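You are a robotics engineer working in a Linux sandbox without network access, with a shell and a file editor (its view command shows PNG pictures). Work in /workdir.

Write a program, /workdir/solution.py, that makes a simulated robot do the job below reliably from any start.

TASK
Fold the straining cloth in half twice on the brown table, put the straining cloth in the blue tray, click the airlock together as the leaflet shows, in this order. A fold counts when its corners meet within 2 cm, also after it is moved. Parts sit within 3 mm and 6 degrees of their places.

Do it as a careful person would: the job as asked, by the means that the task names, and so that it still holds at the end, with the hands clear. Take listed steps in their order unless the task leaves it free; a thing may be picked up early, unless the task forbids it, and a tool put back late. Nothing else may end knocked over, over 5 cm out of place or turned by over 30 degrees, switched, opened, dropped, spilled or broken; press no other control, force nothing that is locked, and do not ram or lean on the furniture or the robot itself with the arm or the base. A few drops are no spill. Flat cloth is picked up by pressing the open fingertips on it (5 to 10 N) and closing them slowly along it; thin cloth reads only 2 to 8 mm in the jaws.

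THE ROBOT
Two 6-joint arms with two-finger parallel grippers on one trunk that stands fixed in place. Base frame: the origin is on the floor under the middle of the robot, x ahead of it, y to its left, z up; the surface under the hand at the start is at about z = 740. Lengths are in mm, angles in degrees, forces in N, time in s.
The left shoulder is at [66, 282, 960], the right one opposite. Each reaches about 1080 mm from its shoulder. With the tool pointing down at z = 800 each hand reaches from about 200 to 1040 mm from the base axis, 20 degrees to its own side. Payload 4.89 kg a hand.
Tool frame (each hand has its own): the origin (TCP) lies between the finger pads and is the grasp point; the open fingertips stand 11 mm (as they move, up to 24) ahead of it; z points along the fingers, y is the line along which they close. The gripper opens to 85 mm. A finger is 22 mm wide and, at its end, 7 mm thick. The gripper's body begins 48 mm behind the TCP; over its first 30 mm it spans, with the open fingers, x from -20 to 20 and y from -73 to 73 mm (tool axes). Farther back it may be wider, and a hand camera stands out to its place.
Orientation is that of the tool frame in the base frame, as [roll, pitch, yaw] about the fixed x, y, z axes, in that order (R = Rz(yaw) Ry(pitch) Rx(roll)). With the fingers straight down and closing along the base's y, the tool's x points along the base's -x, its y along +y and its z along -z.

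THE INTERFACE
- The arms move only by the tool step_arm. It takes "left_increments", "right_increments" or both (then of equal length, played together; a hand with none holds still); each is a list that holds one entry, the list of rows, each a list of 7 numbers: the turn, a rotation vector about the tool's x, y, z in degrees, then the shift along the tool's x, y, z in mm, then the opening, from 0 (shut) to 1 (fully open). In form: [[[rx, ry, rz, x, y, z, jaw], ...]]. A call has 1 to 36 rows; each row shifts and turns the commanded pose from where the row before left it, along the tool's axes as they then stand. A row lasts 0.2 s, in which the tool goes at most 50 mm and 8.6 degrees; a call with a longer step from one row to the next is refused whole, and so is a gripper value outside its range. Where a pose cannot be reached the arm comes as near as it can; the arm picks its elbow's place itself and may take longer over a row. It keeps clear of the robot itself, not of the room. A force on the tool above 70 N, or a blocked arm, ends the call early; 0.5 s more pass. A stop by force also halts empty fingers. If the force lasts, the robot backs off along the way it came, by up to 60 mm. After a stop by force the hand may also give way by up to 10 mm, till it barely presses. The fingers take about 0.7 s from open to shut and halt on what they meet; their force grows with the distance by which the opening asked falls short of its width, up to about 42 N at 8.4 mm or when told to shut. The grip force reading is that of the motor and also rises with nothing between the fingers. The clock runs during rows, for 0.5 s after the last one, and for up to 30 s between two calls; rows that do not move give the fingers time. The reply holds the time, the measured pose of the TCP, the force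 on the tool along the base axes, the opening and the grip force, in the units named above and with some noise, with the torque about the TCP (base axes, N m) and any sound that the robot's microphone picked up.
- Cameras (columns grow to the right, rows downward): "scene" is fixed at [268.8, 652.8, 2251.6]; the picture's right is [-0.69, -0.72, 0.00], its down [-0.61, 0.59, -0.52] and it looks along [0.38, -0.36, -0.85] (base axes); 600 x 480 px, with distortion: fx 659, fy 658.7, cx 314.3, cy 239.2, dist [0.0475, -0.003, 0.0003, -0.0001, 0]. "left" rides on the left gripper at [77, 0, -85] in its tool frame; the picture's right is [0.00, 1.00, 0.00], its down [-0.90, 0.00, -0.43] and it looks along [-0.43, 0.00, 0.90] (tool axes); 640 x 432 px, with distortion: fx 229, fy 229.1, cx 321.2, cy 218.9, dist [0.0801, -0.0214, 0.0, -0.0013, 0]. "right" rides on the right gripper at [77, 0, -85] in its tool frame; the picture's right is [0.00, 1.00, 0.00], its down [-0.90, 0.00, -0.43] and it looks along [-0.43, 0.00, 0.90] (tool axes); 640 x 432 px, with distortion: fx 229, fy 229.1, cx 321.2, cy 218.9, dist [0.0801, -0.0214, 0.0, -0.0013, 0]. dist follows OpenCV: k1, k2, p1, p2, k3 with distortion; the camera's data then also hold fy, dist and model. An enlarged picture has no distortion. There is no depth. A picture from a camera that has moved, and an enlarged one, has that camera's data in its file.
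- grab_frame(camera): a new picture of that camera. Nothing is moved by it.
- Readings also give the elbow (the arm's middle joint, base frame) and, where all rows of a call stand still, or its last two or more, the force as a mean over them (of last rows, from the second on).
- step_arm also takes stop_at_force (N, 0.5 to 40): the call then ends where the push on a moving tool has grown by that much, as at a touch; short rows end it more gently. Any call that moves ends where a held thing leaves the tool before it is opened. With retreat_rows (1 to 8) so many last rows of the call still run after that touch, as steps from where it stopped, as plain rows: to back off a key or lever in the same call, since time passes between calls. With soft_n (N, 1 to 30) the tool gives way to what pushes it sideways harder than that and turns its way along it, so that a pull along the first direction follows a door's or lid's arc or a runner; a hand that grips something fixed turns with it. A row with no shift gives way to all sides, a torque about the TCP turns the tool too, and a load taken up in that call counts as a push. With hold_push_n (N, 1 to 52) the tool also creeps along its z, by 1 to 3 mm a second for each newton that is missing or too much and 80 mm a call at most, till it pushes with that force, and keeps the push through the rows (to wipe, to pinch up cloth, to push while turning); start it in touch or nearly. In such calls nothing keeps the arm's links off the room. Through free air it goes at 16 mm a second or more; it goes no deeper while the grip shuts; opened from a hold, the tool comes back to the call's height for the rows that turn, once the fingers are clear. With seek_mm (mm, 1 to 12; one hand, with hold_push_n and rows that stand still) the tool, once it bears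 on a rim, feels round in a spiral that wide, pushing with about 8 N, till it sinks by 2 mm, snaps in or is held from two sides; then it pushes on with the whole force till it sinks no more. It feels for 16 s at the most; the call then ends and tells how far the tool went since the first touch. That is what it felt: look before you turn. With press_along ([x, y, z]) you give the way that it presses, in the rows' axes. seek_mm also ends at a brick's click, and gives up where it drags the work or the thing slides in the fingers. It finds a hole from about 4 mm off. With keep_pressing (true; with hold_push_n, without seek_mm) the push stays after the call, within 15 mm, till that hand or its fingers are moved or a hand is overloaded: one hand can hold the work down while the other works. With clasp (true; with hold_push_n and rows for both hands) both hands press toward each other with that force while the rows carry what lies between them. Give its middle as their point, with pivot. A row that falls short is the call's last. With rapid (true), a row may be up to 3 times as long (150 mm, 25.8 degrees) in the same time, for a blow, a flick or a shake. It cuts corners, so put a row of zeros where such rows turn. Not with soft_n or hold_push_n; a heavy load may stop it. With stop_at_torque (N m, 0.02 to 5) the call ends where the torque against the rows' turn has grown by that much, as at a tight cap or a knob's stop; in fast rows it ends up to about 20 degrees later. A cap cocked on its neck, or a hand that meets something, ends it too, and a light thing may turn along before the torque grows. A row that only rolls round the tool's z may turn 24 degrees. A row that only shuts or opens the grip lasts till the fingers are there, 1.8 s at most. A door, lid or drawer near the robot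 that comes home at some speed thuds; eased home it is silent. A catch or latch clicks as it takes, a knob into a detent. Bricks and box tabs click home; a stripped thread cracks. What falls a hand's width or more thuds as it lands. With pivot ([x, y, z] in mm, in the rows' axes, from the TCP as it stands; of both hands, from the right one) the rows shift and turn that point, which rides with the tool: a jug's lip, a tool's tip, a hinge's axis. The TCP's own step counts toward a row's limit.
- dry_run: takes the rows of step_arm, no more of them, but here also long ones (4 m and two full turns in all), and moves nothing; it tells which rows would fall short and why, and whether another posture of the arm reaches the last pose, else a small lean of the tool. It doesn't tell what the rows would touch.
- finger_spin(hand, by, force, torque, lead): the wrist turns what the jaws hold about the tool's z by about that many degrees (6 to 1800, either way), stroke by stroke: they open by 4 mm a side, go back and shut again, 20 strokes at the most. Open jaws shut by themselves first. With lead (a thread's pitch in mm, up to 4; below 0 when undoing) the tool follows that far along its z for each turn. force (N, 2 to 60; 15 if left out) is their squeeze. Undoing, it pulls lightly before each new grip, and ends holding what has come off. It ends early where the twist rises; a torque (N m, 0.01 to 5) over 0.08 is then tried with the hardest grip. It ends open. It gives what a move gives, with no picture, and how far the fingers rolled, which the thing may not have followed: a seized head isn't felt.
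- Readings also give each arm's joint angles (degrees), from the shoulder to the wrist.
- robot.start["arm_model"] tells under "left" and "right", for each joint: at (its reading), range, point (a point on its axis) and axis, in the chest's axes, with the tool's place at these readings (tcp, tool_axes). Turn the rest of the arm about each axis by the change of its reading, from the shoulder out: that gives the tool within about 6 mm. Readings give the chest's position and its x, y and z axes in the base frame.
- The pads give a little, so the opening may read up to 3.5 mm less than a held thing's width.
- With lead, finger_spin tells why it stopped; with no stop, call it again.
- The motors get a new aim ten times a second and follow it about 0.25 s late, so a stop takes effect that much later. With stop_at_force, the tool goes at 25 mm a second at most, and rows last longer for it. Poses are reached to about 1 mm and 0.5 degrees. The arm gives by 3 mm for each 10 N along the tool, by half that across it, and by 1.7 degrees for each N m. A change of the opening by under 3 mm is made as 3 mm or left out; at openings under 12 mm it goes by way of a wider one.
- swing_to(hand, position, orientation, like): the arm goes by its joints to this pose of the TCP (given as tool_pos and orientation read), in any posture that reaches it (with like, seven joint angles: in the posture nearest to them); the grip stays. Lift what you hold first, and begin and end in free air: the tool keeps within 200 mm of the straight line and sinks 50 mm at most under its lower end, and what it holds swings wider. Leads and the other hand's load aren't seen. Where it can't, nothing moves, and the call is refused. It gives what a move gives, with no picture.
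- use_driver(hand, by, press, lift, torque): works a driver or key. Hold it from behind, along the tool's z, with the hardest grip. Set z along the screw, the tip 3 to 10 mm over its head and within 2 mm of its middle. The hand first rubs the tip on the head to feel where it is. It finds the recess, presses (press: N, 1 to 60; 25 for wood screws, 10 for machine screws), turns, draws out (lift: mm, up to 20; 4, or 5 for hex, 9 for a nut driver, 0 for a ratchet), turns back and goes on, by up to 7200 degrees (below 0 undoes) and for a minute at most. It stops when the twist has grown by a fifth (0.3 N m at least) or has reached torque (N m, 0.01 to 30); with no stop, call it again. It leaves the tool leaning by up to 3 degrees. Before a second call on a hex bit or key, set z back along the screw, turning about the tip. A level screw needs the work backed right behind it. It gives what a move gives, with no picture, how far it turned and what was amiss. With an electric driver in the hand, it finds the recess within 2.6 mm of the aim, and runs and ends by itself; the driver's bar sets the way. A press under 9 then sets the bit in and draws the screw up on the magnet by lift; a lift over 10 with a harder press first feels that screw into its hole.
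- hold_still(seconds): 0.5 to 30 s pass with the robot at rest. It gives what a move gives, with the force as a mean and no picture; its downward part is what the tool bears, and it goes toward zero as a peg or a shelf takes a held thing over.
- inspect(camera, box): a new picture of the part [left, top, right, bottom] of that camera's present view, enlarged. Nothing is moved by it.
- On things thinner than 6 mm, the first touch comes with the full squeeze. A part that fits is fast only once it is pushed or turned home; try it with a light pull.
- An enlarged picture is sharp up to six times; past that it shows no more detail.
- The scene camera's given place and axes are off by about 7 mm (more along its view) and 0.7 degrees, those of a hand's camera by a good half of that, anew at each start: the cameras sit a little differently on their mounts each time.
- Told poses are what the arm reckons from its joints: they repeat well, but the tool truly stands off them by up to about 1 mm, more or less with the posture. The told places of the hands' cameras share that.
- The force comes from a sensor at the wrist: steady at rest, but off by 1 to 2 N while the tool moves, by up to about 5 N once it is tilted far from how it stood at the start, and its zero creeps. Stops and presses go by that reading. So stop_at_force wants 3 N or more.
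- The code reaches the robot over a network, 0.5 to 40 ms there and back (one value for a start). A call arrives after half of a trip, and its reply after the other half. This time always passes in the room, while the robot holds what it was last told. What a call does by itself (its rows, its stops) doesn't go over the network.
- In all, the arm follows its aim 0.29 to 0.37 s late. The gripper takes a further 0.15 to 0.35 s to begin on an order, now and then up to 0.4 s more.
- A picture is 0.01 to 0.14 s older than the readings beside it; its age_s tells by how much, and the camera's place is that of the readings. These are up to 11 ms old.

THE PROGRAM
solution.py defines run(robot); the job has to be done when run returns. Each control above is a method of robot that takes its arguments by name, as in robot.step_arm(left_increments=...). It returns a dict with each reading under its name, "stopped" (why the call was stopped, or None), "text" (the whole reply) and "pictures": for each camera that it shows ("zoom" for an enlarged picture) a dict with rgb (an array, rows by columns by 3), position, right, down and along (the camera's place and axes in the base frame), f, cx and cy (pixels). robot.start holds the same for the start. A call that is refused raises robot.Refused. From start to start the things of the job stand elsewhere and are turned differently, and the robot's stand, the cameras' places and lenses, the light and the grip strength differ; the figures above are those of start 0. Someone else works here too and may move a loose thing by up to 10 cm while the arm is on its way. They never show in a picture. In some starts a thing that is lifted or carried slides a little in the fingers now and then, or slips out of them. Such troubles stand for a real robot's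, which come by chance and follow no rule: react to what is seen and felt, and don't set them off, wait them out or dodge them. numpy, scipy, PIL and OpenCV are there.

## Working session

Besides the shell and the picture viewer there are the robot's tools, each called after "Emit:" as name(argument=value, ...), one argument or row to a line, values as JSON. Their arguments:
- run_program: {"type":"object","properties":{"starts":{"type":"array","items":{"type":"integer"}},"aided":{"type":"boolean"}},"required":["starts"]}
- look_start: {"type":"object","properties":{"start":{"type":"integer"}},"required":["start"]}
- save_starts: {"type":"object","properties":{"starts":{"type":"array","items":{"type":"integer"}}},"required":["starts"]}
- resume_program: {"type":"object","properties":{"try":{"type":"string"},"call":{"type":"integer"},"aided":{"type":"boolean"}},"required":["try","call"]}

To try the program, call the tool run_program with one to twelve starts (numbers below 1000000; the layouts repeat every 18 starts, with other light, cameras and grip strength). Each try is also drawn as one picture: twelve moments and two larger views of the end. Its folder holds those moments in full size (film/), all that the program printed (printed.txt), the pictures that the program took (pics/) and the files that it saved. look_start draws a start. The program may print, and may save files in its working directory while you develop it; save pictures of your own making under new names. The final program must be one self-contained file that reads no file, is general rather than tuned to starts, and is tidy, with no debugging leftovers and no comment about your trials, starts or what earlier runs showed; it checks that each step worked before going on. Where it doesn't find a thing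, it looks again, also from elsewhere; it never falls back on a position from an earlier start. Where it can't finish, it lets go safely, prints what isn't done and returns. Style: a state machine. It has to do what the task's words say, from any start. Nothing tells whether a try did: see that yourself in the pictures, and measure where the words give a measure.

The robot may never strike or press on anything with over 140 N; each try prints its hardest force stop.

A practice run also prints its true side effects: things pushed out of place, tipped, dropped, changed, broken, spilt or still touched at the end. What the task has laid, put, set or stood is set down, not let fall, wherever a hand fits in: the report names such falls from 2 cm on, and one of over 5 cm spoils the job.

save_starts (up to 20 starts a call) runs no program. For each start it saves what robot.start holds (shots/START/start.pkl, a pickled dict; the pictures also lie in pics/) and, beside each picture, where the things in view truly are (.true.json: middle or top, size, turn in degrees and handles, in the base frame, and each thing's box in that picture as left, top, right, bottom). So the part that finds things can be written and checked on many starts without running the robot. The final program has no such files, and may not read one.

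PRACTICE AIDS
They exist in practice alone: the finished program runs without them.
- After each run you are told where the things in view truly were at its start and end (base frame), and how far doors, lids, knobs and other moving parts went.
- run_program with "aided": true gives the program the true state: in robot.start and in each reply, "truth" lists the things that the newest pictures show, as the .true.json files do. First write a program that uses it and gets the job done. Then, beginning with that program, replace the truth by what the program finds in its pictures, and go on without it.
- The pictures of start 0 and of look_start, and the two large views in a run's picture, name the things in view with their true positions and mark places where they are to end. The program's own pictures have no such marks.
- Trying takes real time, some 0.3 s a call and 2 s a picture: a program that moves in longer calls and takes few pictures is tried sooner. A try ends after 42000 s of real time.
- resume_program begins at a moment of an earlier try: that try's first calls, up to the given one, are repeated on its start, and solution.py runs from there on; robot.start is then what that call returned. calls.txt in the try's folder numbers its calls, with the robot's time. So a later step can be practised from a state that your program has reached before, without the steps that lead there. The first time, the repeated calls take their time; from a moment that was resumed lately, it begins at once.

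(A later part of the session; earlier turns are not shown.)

```bash
cd /workdir && wc -l src/*.py && cat src/p1_core.py
```

```text
  289 src/p1_core.py
  355 src/p2_vision.py
  905 src/p3_job.py
 1549 total
"""Fold the straining cloth twice, lay it in the blue tray, then click the airlock together on the jar.

Lengths are in mm, angles in degrees, places in the robot's base frame.
"""
from collections import Counter, namedtuple
from contextlib import suppress

import cv2
import numpy as np
from scipy.ndimage import gaussian_filter1d
from scipy.optimize import least_squares
from scipy.spatial.transform import Rotation

HANDS = ('left', 'right')
SIDE = {'left': 1, 'right': -1}
TABLE = 740.0                      # height of the table's top
OPEN = 85.0                        # widest opening of the jaws
TIP = 24.0                         # the shut fingertips stand this far ahead of the TCP
CAMERA_BACK, CAMERA_UP = 77.0, 109.0   # a hand's camera, from the shut fingertips
ARM_AXIS = {'left': np.array([60.0, 420.0, 960.0]), 'right': np.array([60.0, -420.0, 960.0])}


class Trouble(Exception):
    """A step did not go as planned."""


class Lost(Trouble):
    """A part is nowhere on the table."""


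# ---------------------------------------------------------------- geometry

def vec(*values):
    return np.hstack(values).astype(float)


def norm(v):
    return float(np.linalg.norm(v))


def unit(v):
    return v / max(norm(v), 1e-9)


def toward(angle):
    return vec(np.cos(np.radians(angle)), np.sin(np.radians(angle)))


def heading(v):
    return float(np.degrees(np.arctan2(v[1], v[0])))


def left_of(v):
    return vec(-v[1], v[0])


def wrap(angle, period=360):
    return (angle + period / 2) % period - period / 2


def turned(v, angle):
    return toward(angle) * v[0] + toward(angle + 90) * v[1]


def spin(rotvec):
    return Rotation.from_rotvec(rotvec, degrees=True).as_matrix()


def bearing(hand, place):
    """Heading from the hand's shoulder to a place."""
    return heading(np.asarray(place)[:2] - ARM_AXIS[hand][:2])


def tip_short(opening):
    """How far the fingertips draw back from their shut place as the jaws open."""
    return 13 * (opening / OPEN) ** 2.6


class Pose:
    """A hand's pose: the place of its shut fingertips, its yaw (the camera rides behind that heading),
    the lean of its fingers from straight down (a level vector) and its opening (None: as it is)."""

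    def __init__(self, tip, yaw=0.0, lean=(0, 0), jaw=None):
        self.tip, self.yaw, self.lean, self.jaw = vec(*tip), yaw, vec(*lean), jaw

    @property
    def axes(self):
        return spin([self.lean[1], -self.lean[0], 0]) @ spin([0, 0, self.yaw]) @ np.diag([-1.0, 1.0, -1.0])

    @property
    def tcp(self):
        return self.tip - TIP * self.axes[:, 2]

    def but(self, **changes):
        return Pose(**{**vars(self), **changes})

    def moved(self, *shift):
        return self.but(tip=self.tip + vec(*shift))

    def at_height(self, z):
        return self.but(tip=vec(self.tip[:2], z))

    def standing(self, z):
        """The pose at the height that puts the lowest corner of the fingertips at z."""
        return self.at_height(z + abs(self.axes[2]) @ (11, self.jaw / 2 + 7, -tip_short(self.jaw)))

    def hull(self):
        """Points on the outside of the fingers, the gripper's body, the wrist and the camera."""
        boxes = [(11, self.jaw / 2 + 8, 0), (20, 45 + self.jaw / 3, -70)] + [(36, 36, z) for z in (-100, -150, -200)]
        points = [(a * x, b * y, z) for x, y, z in boxes for a in (-1, 0, 1) for b in (-1, 0, 1)]
        points += [(x, y, -88) for x in (60, 80, 100) for y in (-25, 0, 25)]
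        return self.tip + np.array(points) @ self.axes.T

    def blend(self, other, share):
        def mix(a, b):
            return a + share * (b - a)
        return Pose(mix(self.tip, other.tip), mix(self.yaw, other.yaw), mix(self.lean, other.lean), other.jaw)


def reachable(hand, pose):
    """Whether the upper arm and forearm span the distance to the wrist, with the wrist's roll in range."""
    along = pose.axes[:, 2]
    wrist = pose.tcp - 242 * along - ARM_AXIS[hand]
    out = vec(toward(heading(wrist) + SIDE[hand] * np.degrees(np.arcsin(133 / max(norm(wrist[:2]), 133)))), 0)
    joint = wrist - 100 * unit(np.cross(along, vec(left_of(out), 0)))
    return np.hypot(joint @ out, joint[2]) < 804 and abs(pose.yaw - bearing(hand, pose.tip)) < 162


def in_reach(hand, pose, way=None):
    """The pose, with the fingers leaned outward (or along way) just as far as the arm needs to get there."""
    way = toward(bearing(hand, pose.tip)) if way is None else way
    for extra in range(0, 72, 2):
        leaned = pose.but(lean=pose.lean + extra * way)
        if norm(leaned.lean) <= 63 and reachable(hand, leaned):
            return leaned
    raise Trouble(f'the {hand} hand cannot reach {np.round(pose.tip)}')


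# ---------------------------------------------------------------- the arms

class Arms:
    """Moves the hands through poses and keeps their latest readings."""

    def __init__(self, robot):
        self.robot = robot
        self.reading = robot.start
        self.jaw = {hand: min(OPEN, self.width(hand)) for hand in HANDS}
        self.heard = ''

    def note(self, reply):
        self.reading = {**self.reading, **reply}
        self.heard += ''.join(line for line in reply['text'].splitlines() if line.startswith('heard'))
        return reply

    def width(self, hand):
        return self.reading[hand + '_width']

    def force(self, hand):
        return vec(*self.reading[hand + '_contact_force'])

    def pose(self, hand):
        axes = Rotation.from_euler('xyz', self.reading[hand + '_orientation'], degrees=True).as_matrix()
        tip = vec(*self.reading[hand + '_tool_pos']) + TIP * axes[:, 2]
        lean = unit(axes[:2, 2]) * np.degrees(np.arctan2(norm(axes[:2, 2]), -axes[2, 2]))
        yaw = heading(-spin([-lean[1], lean[0], 0]) @ axes[:, 0])
        return Pose(tip, bearing(hand, tip) + wrap(yaw - bearing(hand, tip)), lean)

    def play(self, rows, **options):
        """Send rows for one or both hands; gives why they were stopped, or None."""
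        for first in range(0, len(next(iter(rows.values()))), 36):
            part = {hand: [[float(v) for v in row] for row in each[first:first + 36]] for hand, each in rows.items()}
            reply = self.note(self.robot.step_arm(**{hand + '_increments': [each] for hand, each in part.items()},
                                                  **options))
            self.jaw.update({hand: each[-1][6] * OPEN for hand, each in part.items()})
            if reply['stopped']:
                return reply['stopped']
        return None

    def rows_through(self, ways, step, turn=8):
        """Rows that take the hands through their poses in step with each other."""
        now = {hand: self.pose(hand) for hand in ways}
        jaw = dict(self.jaw)
        rows = {hand: [] for hand in ways}
        for leg in range(max(map(len, ways.values()))):
            goal = {hand: way[min(leg, len(way) - 1)] for hand, way in ways.items()}
            count = int(np.ceil(max(max(norm(goal[h].tip - now[h].tip) / step, norm(goal[h].tcp - now[h].tcp) / step,
                                        np.hypot(goal[h].yaw - now[h].yaw, norm(goal[h].lean - now[h].lean)) / turn, 1)
                                    for h in ways)))
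            for hand in ways:
                jaw[hand] = jaw[hand] if goal[hand].jaw is None else goal[hand].jaw
                path = [now[hand].blend(goal[hand], k / count) for k in range(count + 1)]
                for a, b in zip(path, path[1:]):
                    rotation = Rotation.from_matrix(a.axes.T @ b.axes).as_rotvec(degrees=True)
                    rows[hand].append([*rotation, *(a.axes.T @ (b.tcp - a.tcp)), jaw[hand] / OPEN])
            now = goal
        return rows

    def move(self, ways, step=45, **options):
        """Take each hand through its list of poses, and make sure that it got there."""
        stopped = self.play(self.rows_through(ways, step), **options)
        for hand, way in ways.items():
            miss = self.pose(hand).tip - way[-1].tip
            if norm(miss[:2] if 'hold_push_n' in options else miss) > 9:
                raise Trouble(f'the {hand} hand stopped short of {np.round(way[-1].tip)}: {stopped}')

    def go(self, hand, *poses, **options):
        self.move({hand: poses}, **options)

    def can_move(self, ways):
        """Whether the arms could take these poses without falling short or meeting each other."""
        rows = self.rows_through(ways, step=2000, turn=180)
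        reply = self.robot.dry_run(**{hand + '_increments': [np.array(each).tolist()] for hand, each in rows.items()})
        return 'every row' in reply['text']

    def touch(self, ways, force=4, step=3):
        """Move gently until a hand meets something; tells whether one did."""
        return self.play(self.rows_through(ways, step), stop_at_force=force) is not None

    def grip(self, hands, *openings, **options):
        """Stand still and take the jaws through these openings, one row each."""
        return self.play({hand: [[0, 0, 0, 0, 0, 0, w / OPEN] for w in openings] for hand in hands}, **options)

    def press(self, hand, force, openings, **options):
        """Push straight down with that force, whichever way the fingers lean, for a row at each opening."""
        down = [float(v) for v in self.pose(hand).axes.T @ [0, 0, -1]]
        return self.grip([hand], *openings, hold_push_n=force, press_along=down, **options)

    def settle(self):
        self.note(self.robot.hold_still(seconds=0.5))


# ---------------------------------------------------------------- the hand cameras

class View:
    """An undistorted picture from a hand's camera; error is how the camera truly sits off its told mount."""

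    def __init__(self, picture, tool_axes, error):
        self.picture, self.tool_axes = picture, tool_axes
        self.rgb = np.asarray(picture['rgb'])
        self.focal, self.middle = picture['f'], vec(picture['cx'], picture['cy'])
        self.position = vec(*picture['position']) + tool_axes @ error[:3]
        self.axes = spin(tool_axes @ error[3:]) @ np.array([picture[k] for k in ('right', 'down', 'along')], float).T

    def pixels(self, points):
        local = (np.asarray(points, float) - self.position) @ self.axes
        return self.focal * local[..., :2] / np.maximum(local[..., 2:], 1) + self.middle

    def shadow(self, points, z):
        """Where points appear to lie if they are taken to be at height z."""
        rays = np.asarray(points, float) - self.position
        return self.position[:2] + rays[..., :2] * (z - self.position[2]) / np.minimum(rays[..., 2:], -1)


class Camera:
    """The camera on one hand."""

    def __init__(self, arms, hand):
        self.arms, self.hand = arms, hand
        self.error = np.zeros(6)
        self.frame, pose = arms.robot.start['pictures'][hand], arms.pose(hand)
        self.mount = {k: pose.axes.T @ (vec(*self.frame[k]) - (pose.tip if k == 'position' else 0))
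                      for k in ('position', 'right', 'down', 'along')}

    def look(self, low, high, z):
        """An enlarged view of the level rectangle between two corners."""
        self.arms.settle()
        pose = self.arms.pose(self.hand)
        told = {k: pose.axes @ v + (pose.tip if k == 'position' else 0) for k, v in self.mount.items()}
        whole = View({**self.frame, **told}, pose.axes, self.error)
        corners = whole.pixels([[x, y, z] for x in (low[0], high[0]) for y in (low[1], high[1])])
        size = vec(*whole.rgb.shape[1::-1])
        first = np.clip(corners.min(0) - 6, 0, size - 40)
        last = np.clip(corners.max(0) + 6, first + 40, size)
        reply = self.arms.note(self.arms.robot.inspect(camera=self.hand, box=[int(v) for v in (*first, *last)]))
        return View(reply['pictures']['zoom'], pose.axes, self.error)

    def look_at(self, place, radius):
        return self.look(place[:2] - radius, place[:2] + radius, place[2])

    def hover(self, place, height, yaw=None):
        """A pose that has the camera that high over a place, or as nearly over it as the arm reaches."""
        out = bearing(self.hand, place)
        yaw = out if yaw is None else yaw
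        for back in range(0, 400, 10):
            pose = Pose(place + vec(CAMERA_BACK * toward(yaw) - back * toward(out), height - CAMERA_UP), yaw,
                        min(back / 4, 16) * toward(out))
            if reachable(self.hand, pose):
                return pose
        raise Trouble(f'the {self.hand} hand cannot look at {np.round(place)}')
```

```bash
cd /workdir && cat src/p2_vision.py
```

```text
# ---------------------------------------------------------------- finding things

CLOTH = 334.0                      # side of the cloth
TRAY, TRAY_RIM = 230.0, TABLE + 22
JAR_RADIUS, LID_RADIUS, GROMMET_RADIUS, LID_TOP = 52.0, 46.0, 11.0, TABLE + 127
BLOCK_RADIUS, BLOCK_TOP = 43.0, TABLE + 24

# The airlock's parts. radius, length: of the round body; stem: the radius of a stem under it; bite: how far under its
# top the fingertips hold it; seated: its top once it is home; entry: how far it goes in; pressed_at: the jaws' opening
Part = namedtuple('Part', 'name radius length stem bite seated entry pressed_at')
CHAMBER = Part('chamber', 17, 52, 5, 33, LID_TOP + 52, 17, 23)
BELL = Part('bell', 10, 32, 0, 9, LID_TOP + 55, 29, 0)
CAP = Part('cap', 19.5, 16, 0, 11, LID_TOP + 61, 7, 0)
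CHAMBER_TOP = BLOCK_TOP + CHAMBER.length
TIPPING = -125.0                   # with its top toward this heading, the left hand can tip up a fallen part


class Lie(namedtuple('Lie', 'part place tilt pointing', defaults=(0, TIPPING))):
    """How a part lies: upright (tilt 0), on its side with its top toward a heading (90), or upside down (180)."""

    @property
    def foot(self):
        return BLOCK_TOP if self.part is CHAMBER and not self.tilt else TABLE

    @property
    def top(self):
        return self.foot + (2 * self.part.radius if self.tilt == 90 else self.part.length)


def disc(radius):
    reach = np.arange(-int(radius), int(radius) + 1)
    return (np.hypot(*np.meshgrid(reach, reach)) <= radius).astype(np.uint8)


def cylinder(centre, radius, top, foot=TABLE):
    return np.array([vec(centre + radius * toward(a), z) for a in range(0, 360, 15) for z in (foot, top)])


def on_its_side(part, angle):
    rim = part.radius * np.array([toward(a) for a in range(0, 360, 15)])
    return np.array([vec(turned((end, across), angle), TABLE + part.radius + up)
                     for across, up in rim for end in (-part.length / 2, part.length / 2)])


class Plan:
    """A view redrawn as from straight above for things at height z; columns run along x, rows along y."""

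    def __init__(self, view, low, high, z, step=1.0):
        self.view, self.low, self.z, self.step = view, vec(*low), z, step
        self.x, self.y = np.meshgrid(np.arange(low[0], high[0], step), np.arange(low[1], high[1], step))
        pixels = view.pixels(np.dstack([self.x, self.y, np.full_like(self.x, z)])).astype(np.float32)
        self.seen = ((pixels > 1) & (pixels < vec(*view.rgb.shape[1::-1]) - 2)).all(2)
        rgb = cv2.GaussianBlur(view.rgb.astype(np.float32), (0, 0), 1)
        rgb = cv2.remap(rgb, pixels[..., 0], pixels[..., 1], cv2.INTER_LINEAR, borderMode=cv2.BORDER_REPLICATE)
        self.red, self.green, self.blue = np.log(rgb + 4).transpose(2, 0, 1)
        # Warmth hardly changes between sun and shade. It is 0 for the wood, about -0.2 for white and beige things.
        self.warmth = self.red - 1.5 * self.green + 0.5 * self.blue
        self.coolness = self.blue - self.red
        brownish = self.seen & (self.coolness < -0.25)
        if brownish.any():
            self.warmth -= np.percentile(self.warmth[brownish], 75, method='nearest')
            self.coolness -= np.median(self.coolness[brownish & (abs(self.warmth) < 0.05)])
        self.warmth[(rgb[..., 0] > 248) & (rgb[..., 1] < 224) & (rgb[..., 1] > 140)] = 0   # wood, its red overexposed
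        self.bluish = self.seen & (self.coolness > 0.8)
        self.pale = self.seen & (self.warmth < -0.12) & ~self.bluish

    @classmethod
    def around(cls, view, place, radius, step=0.5):
        return cls(view, place[:2] - radius, place[:2] + radius, place[2], step)

    def place(self, cells):
        return self.low + self.step * np.asarray(cells, float)

    def peak(self, image):
        return self.place(np.unravel_index(image.argmax(), image.shape)[::-1])

    def sample(self, image, places):
        cells = ((places - self.low) / self.step).astype(np.float32)
        return cv2.remap(image.astype(np.float32), cells[..., 0], cells[..., 1], cv2.INTER_LINEAR,
                         borderMode=cv2.BORDER_REPLICATE)

    def mean_within(self, image, radius, hole=0):
        kernel = disc(radius / self.step).astype(np.float32)
        if hole:
            inner = disc(hole / self.step)
            kernel -= np.pad(inner, (len(kernel) - len(inner)) // 2)
        return cv2.filter2D(image.astype(np.float32), -1, kernel / kernel.sum())

    def hidden_by(self, solids):
        mask = np.zeros(self.x.shape, np.uint8)
        for points in solids:
            cells = np.clip((self.view.shadow(points, self.z) - self.low) / self.step, -1e4, 1e4)
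            cv2.fillConvexPoly(mask, cv2.convexHull(cells.astype(np.int32)), 1)
        return mask > 0

    def outlines(self, mask, grain=2):
        """Outlines of the patches in a mask, largest first; gaps and specks finer than grain are dropped."""
        kernel = disc(grain / self.step)
        mask = cv2.morphologyEx(cv2.morphologyEx(mask.astype(np.uint8), cv2.MORPH_CLOSE, kernel), cv2.MORPH_OPEN, kernel)
        found = cv2.findContours(mask, cv2.RETR_EXTERNAL, cv2.CHAIN_APPROX_NONE)[0]
        return sorted((self.place(c[:, 0]).astype(np.float32) for c in found if len(c) > 12), key=area, reverse=True)

    def circle(self, image, centre, radius, slack):
        """The middle of a circle of about that radius at which the image falls off outward, or None."""
        rays = np.array([toward(a) for a in range(0, 360, 4)])
        for slack in (slack, 2.5):
            radii = np.arange(radius - slack, radius + slack, 0.25)
            profiles = self.sample(image, centre + rays[:, None] * radii[:, None])
            rim = centre + rays * radii[gaussian_filter1d(profiles, 3, axis=1, order=1).argmin(1)][:, None]
            fit = least_squares(lambda c: np.linalg.norm(rim - c[:2], axis=1) - c[2], vec(centre, radius),
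                                loss='cauchy', f_scale=0.5)
            centre, found = fit.x[:2], fit.x[2]
            radius = float(np.clip(found, 0.85 * radius, 1.15 * radius))
        return centre if np.mean(abs(fit.fun) < 0.8) > 0.55 and found == radius else None


def area(outline):
    return cv2.contourArea(np.float32(outline))


def centroid(outline):
    moments = cv2.moments(np.float32(outline))
    return vec(moments['m10'], moments['m01']) / max(moments['m00'], 1e-9)


def bounding_box(outline):
    """Middle, heading of the longer side, length and width."""
    middle, sides, angle = cv2.minAreaRect(np.float32(outline))
    return vec(*middle), wrap(angle if sides[0] > sides[1] else angle + 90, 180), max(sides), min(sides)


def find_table_edge(view, low, high):
    """The x of the table's front edge: the strongest change of colour that runs all along y."""
    plan = Plan(view, low, high, TABLE, 0.5)
    hue = plan.red - 2 * plan.green + plan.blue
    change = sum(weight * abs(gaussian_filter1d(gaussian_filter1d(image, 8, axis=0), 2, axis=1, order=1))
                 for weight, image in ((2, hue), (1, plan.green)))
    change = np.minimum(change, 0.12).mean(0) * (plan.seen.mean(0) > 0.9)
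    return float(plan.x[0, change.argmax()]) if change.max() > 2.5 * np.median(change[-80:]) else None


def find_tray(view, low, high):
    """The tray's middle and its heading (within 45 degrees of x)."""
    plan = Plan(view, low, high, TRAY_RIM)
    patches = plan.outlines(plan.bluish)
    for count in range(1, min(len(patches), 3) + 1):   # the cloth may cut the blue into several patches
        middle, angle, length, width = bounding_box(np.vstack(patches[:count]))
        if abs(length - TRAY) < 18 and abs(width - TRAY) < 18:
            return middle, wrap(angle, 90)
    return None


def patches(plan, part, grain, solids):
    """Outlines of small patches of a part's colour, each with a doubt: the red cap has wood round it; the others are
    lighter than their ground, and less sure if only their coolness parts them from something beige."""
    free = plan.seen & ~plan.hidden_by(solids)
    masks = [(0, plan.warmth > 0.4)] if part is CAP else [(0, plan.pale)] + [
        (0.25, plan.pale & (plan.coolness > coolness)) for coolness in (0.35, 0.42, 0.49)]
    for doubt, mask in masks:
        for outline in plan.outlines(mask & free, grain):
            middle = centroid(outline)
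            rim, ring = (middle + scale * (outline[None] - middle) for scale in (0.85, 1.6))
            contrast = np.percentile(plan.sample(plan.blue, rim), 60) - np.median(plan.sample(plan.blue, ring))
            if (0.3 < area(outline) / (2 * part.radius * part.length) < 3.5
                    and plan.sample(np.pad(plan.seen[2:-2, 2:-2], 2), outline[None]).all()
                    and (plan.sample(plan.pale, ring).mean() < 0.6 if part is CAP else contrast > 0.25)):
                yield doubt, outline


def likeness(plan, outline, solid):
    """How well an outline matches a solid that is given about the origin, and where the solid then is."""
    middle, hull = centroid(outline), cv2.convexHull(outline)
    model = cv2.convexHull(np.float32(plan.view.shadow(solid + vec(middle, 0), plan.z)))[:, 0]
    shift = middle - centroid(model)
    shared = cv2.intersectConvexConvex(np.float32(model + shift), hull)[0]
    return shared / (area(model) + area(hull) - shared) * area(outline) / area(hull), middle + shift


def find_part(view, low, high, part, solids=()):
    """The middle of the patch that best matches a part standing on the table or, if the match is close, lying on it."""
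    plan = Plan(view, low, high, TABLE + part.length / 2, 0.5)
    shapes = [(0.25 * (part is CHAMBER), cylinder(0, part.radius, TABLE + part.length))]
    shapes += [(0.25, on_its_side(part, angle)) for angle in range(0, 180, 15)]
    matches = [(score - max(doubts), place) for doubt, outline in patches(plan, part, max(2, part.stem), solids)
               for rarity, shape in shapes for doubts, (score, place) in [((doubt, rarity), likeness(plan, outline, shape))]]
    score, place = max(matches, key=lambda match: match[0], default=(0, None))
    return place if score > 0.53 else None


def find_lie(view, low, high, part, solids=()):
    """How a part lies on the table, seen from straight above."""
    plan = Plan(view, low, high, TABLE + min(part.radius, part.length), 0.25)
    for _, outline in patches(plan, part, max(0.75, part.stem), solids):
        middle, angle, _, _ = bounding_box(outline)
        angle += 90 * (part is CAP)
        lying, place = likeness(plan, outline, on_its_side(part, angle))
        standing, foot = likeness(plan, outline, cylinder(0, part.radius, TABLE + part.length))
        if lying > max(0.8, standing):     # the chamfered end is the chamber's foot, and the top of the others
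            corners = [((outline - middle) @ toward(angle + turn)).max() for turn in (-45, 45, 135, 225)]
            return Lie(part, place, 90, angle + 180 * ((sum(corners[:2]) > sum(corners[2:])) != (part is CHAMBER)))
        if standing > 0.75:
            return Lie(part, foot, 180 * (part is CHAMBER or is_hollow(view, foot, part)))
    return None


def is_hollow(view, place, part):
    """Whether a standing part shows its open end: a bright rim round a dim inside."""
    plan = Plan.around(view, vec(place, TABLE + part.length), part.radius + 5, 0.25)
    rays = np.array([toward(a) for a in range(0, 360, 10)])
    rim, inside = (plan.sample(plan.red, place + rays[:, None] * radii[:, None]) for radii in (
        part.radius - np.arange(0, 3, 0.25), part.radius - np.arange(4, 6, 0.25)))
    return np.median(rim.max(1) - inside.mean(1)) > 0.3


def find_jar(view, low, high, bare):
    """The middle of the jar's round pale lid; while that is bare, the middle of its dark grommet."""
    plan = Plan(view, low, high, LID_TOP)
    plain = plan.pale & (abs(plan.blue - cv2.medianBlur(plan.blue, 5)) < 0.1)
    face = plan.mean_within(plain, LID_RADIUS - 4, 26)
    spot = plan.mean_within(plan.red, 18, 12) - plan.mean_within(plan.red, 11)
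    rim = np.clip(plan.mean_within(plan.blue, LID_RADIUS - 1, LID_RADIUS - 6)
                  - plan.mean_within(plan.blue, LID_RADIUS + 6, LID_RADIUS + 1), 0, 1)
    score = np.where(face > 0.8, rim + 0.5 * np.clip(spot, 0, 1), 0)
    if score.max() < 0.3:
        return None
    guess = plan.peak(np.where(score > score.max() - 0.3, spot, 0) if bare else score)
    close = Plan.around(view, vec(guess, LID_TOP), LID_RADIUS + 12)
    return close.circle(-close.red, guess, GROMMET_RADIUS, 4) if bare else close.circle(close.blue, guess, LID_RADIUS, 5)


def find_block(view, low, high, solids):
    """The middle of the block in which the chamber stands."""
    plan = Plan(view, low, high, BLOCK_TOP)
    yellow = plan.green - plan.blue
    tan = plan.seen & (plan.warmth < -0.06) & (yellow > np.median(yellow[plan.seen]) + 0.06)
    free = ~plan.hidden_by(solids)
    score = np.where(plan.mean_within((tan | plan.pale) & free, 27) > 0.8,
                     plan.mean_within(tan & free, 31) - plan.mean_within((tan | plan.pale) & free, 62, 46), 0)
    if score.max() < 0.15:
        return None
    return plan.place(np.argwhere(score > score.max() - 0.05).mean(0)[::-1])


def find_chamber(view, place):
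    """The middle of the chamber's rim, seen from straight above it against the yellowish block."""
    plan = Plan.around(view, vec(place, CHAMBER_TOP), 50)
    clear = plan.blue - plan.green
    score = plan.mean_within(clear, CHAMBER.radius, 9) - plan.mean_within(clear, CHAMBER.radius + 5, CHAMBER.radius + 1)
    score[np.hypot(plan.x - place[0], plan.y - place[1]) > 25] = 0
    return plan.circle(clear, plan.peak(score), CHAMBER.radius, 3) if score.max() > 0.08 else None


def filled_share(view, place, radius, foot, top):
    """How much of the outline that an upright part would have there shows something other than wood."""
    plan = Plan.around(view, vec(place, (foot + top) / 2), 75, 1)
    inside = plan.hidden_by([cylinder(place, radius - 3, top - 2, foot + 2)]) & plan.seen
    return np.mean(abs(plan.warmth[inside]) > 0.07)


def mount_error(sightings, z):
    """How a camera sits off its told mount, from where one thing at height z appeared in several views.
    Gives the error and the largest disagreement that is left."""
    def misses(unknown):
        views = [View(view.picture, view.tool_axes, unknown[:6]) for view, _ in sightings]
        rays = [view.axes.T @ (vec(place, z) - view.position) for view, place in sightings]
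        return np.ravel([new.shadow(new.position + new.axes @ ray, z) - unknown[6:] for new, ray in zip(views, rays)])

    spread = vec(3, 3, 3, 0.3, 0.3, 0.3)
    fit = least_squares(lambda unknown: vec(misses(unknown) / 0.3, unknown[:6] / spread),
                        vec(np.zeros(6), sightings[-1][1]))
    return fit.x[:6], abs(misses(fit.x)).max()


# ---------------------------------------------------------------- the cloth's outline

class Edge:
    """A stretch of the outline between two of its corners, named as seen from outside the cloth."""

    def __init__(self, outline, i, j):
        self.left, self.right = outline.corner(i), outline.corner(j)
        self.middle, self.length = (self.left + self.right) / 2, norm(self.right - self.left)
        self.inward = left_of(unit(self.right - self.left))
        offsets = (outline.stretch(i, j) - self.left) @ self.inward
        self.clean = abs(offsets).max() < 16 and all(abs(outline.turn[k] - 88) < 26 for k in (i, j))
        squareness = sum(0.5 * min(outline.sharp[k], 75) - 0.6 * abs(outline.turn[k] - 90) for k in (i, j))
        # How much it looks like one of the cloth's own edges; those facing the robot were drawn out last.
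        self.merit = min(self.length, 315) - 1.5 * max(0, -offsets.min() - 8) + squareness + 45 * self.inward[0]


class Outline:
    """The cloth's outline, counterclockwise, a point for each mm."""

    def __init__(self, points):
        points = points if cv2.contourArea(points, True) > 0 else points[::-1]
        points = gaussian_filter1d(points.astype(float), 1.5, axis=0, mode='wrap')
        run = np.r_[0, np.cumsum(np.linalg.norm(np.diff(points, axis=0), axis=1))]
        self.points = np.stack([np.interp(np.arange(run[-1]), run, points[:, k]) for k in (0, 1)], -1)
        self.cover = area(self.points) / CLOTH ** 2
        self.turn, self.sharp = self.bend(28), self.bend(9)
        pointed = self.turn + 0.5 * self.sharp
        self.corners = [i for i in np.flatnonzero(self.turn > 38)
                        if pointed[i] >= pointed.take(range(i - 22, i + 23), mode='wrap').max()]

    def bend(self, span):
        before, after = (sign * (np.roll(self.points, -sign * span, 0) - self.points) @ [1, 1j] for sign in (-1, 1))
        return np.angle(after * before.conj(), deg=True)

    def stretch(self, i, j):
        return self.points.take(range(i, i + (j - i) % len(self.points) + 1), axis=0, mode='wrap')

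    def corner(self, i):
        """Where the two sides at a corner meet."""
        sides = [self.stretch(i - 32, i - 6), self.stretch(i + 6, i + 32)]
        normals = np.array([np.linalg.svd(side - side.mean(0))[2][1] for side in sides])
        meet = np.linalg.lstsq(normals, [n @ side.mean(0) for n, side in zip(normals, sides)], rcond=None)[0]
        return meet if norm(meet - self.points[i]) < 7 else self.points[i]

    def outermost(self, way):
        """The corner that lies farthest along a direction."""
        return self.corner(int(np.argmax(self.points @ way)))

    def edges(self, shortest=140):
        pairs = [(i, j) for i in self.corners for j in self.corners
                 if shortest < norm(self.points[i] - self.points[j]) < CLOTH + 22
                 and (j - i) % len(self.points) < 0.55 * len(self.points)]
        return sorted((Edge(self, i, j) for i, j in pairs), key=lambda edge: -edge.merit)

    def front(self):
        """The best edge of those that face the robot, or None."""
        return next((edge for edge in self.edges() if edge.inward[0] > 0.75), None)

    def is_oblong(self, length, width):
        sides = bounding_box(self.points)[2:]
        return area(self.points) > 0.86 * sides[0] * sides[1] and abs(vec(sides) - (length, width)).max() < 27

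    def depth(self, place):
        return cv2.pointPolygonTest(np.float32(self.points), (float(place[0]), float(place[1])), True)

    def pinch_spot(self, corner, across, opening):
        """The place nearest to a corner at which both open fingertips stand on the cloth."""
        feet = [a * (opening / 2 + 4) * across + b * left_of(across) for a in (-1, 1) for b in (-7, 7)]
        steps = sorted((vec(a, b) for a in range(-90, 91, 3) for b in range(-90, 91, 3)), key=norm)
        for spot in corner + np.array(steps):
            if self.depth(spot) > 8 and all(self.depth(spot + foot) >= 5 for foot in feet):
                return spot
        return centroid(self.points)


def find_cloth(view, low, high, solids=(), least=6000, z=TABLE + 2):
    """The outline of the largest beige patch."""
    plan = Plan(view, low, high, z)
    beige = plan.pale & (plan.warmth > -0.42) & ~plan.hidden_by(solids)
    return next((Outline(outline) for outline in plan.outlines(beige)[:1] if area(outline) > least), None)
```

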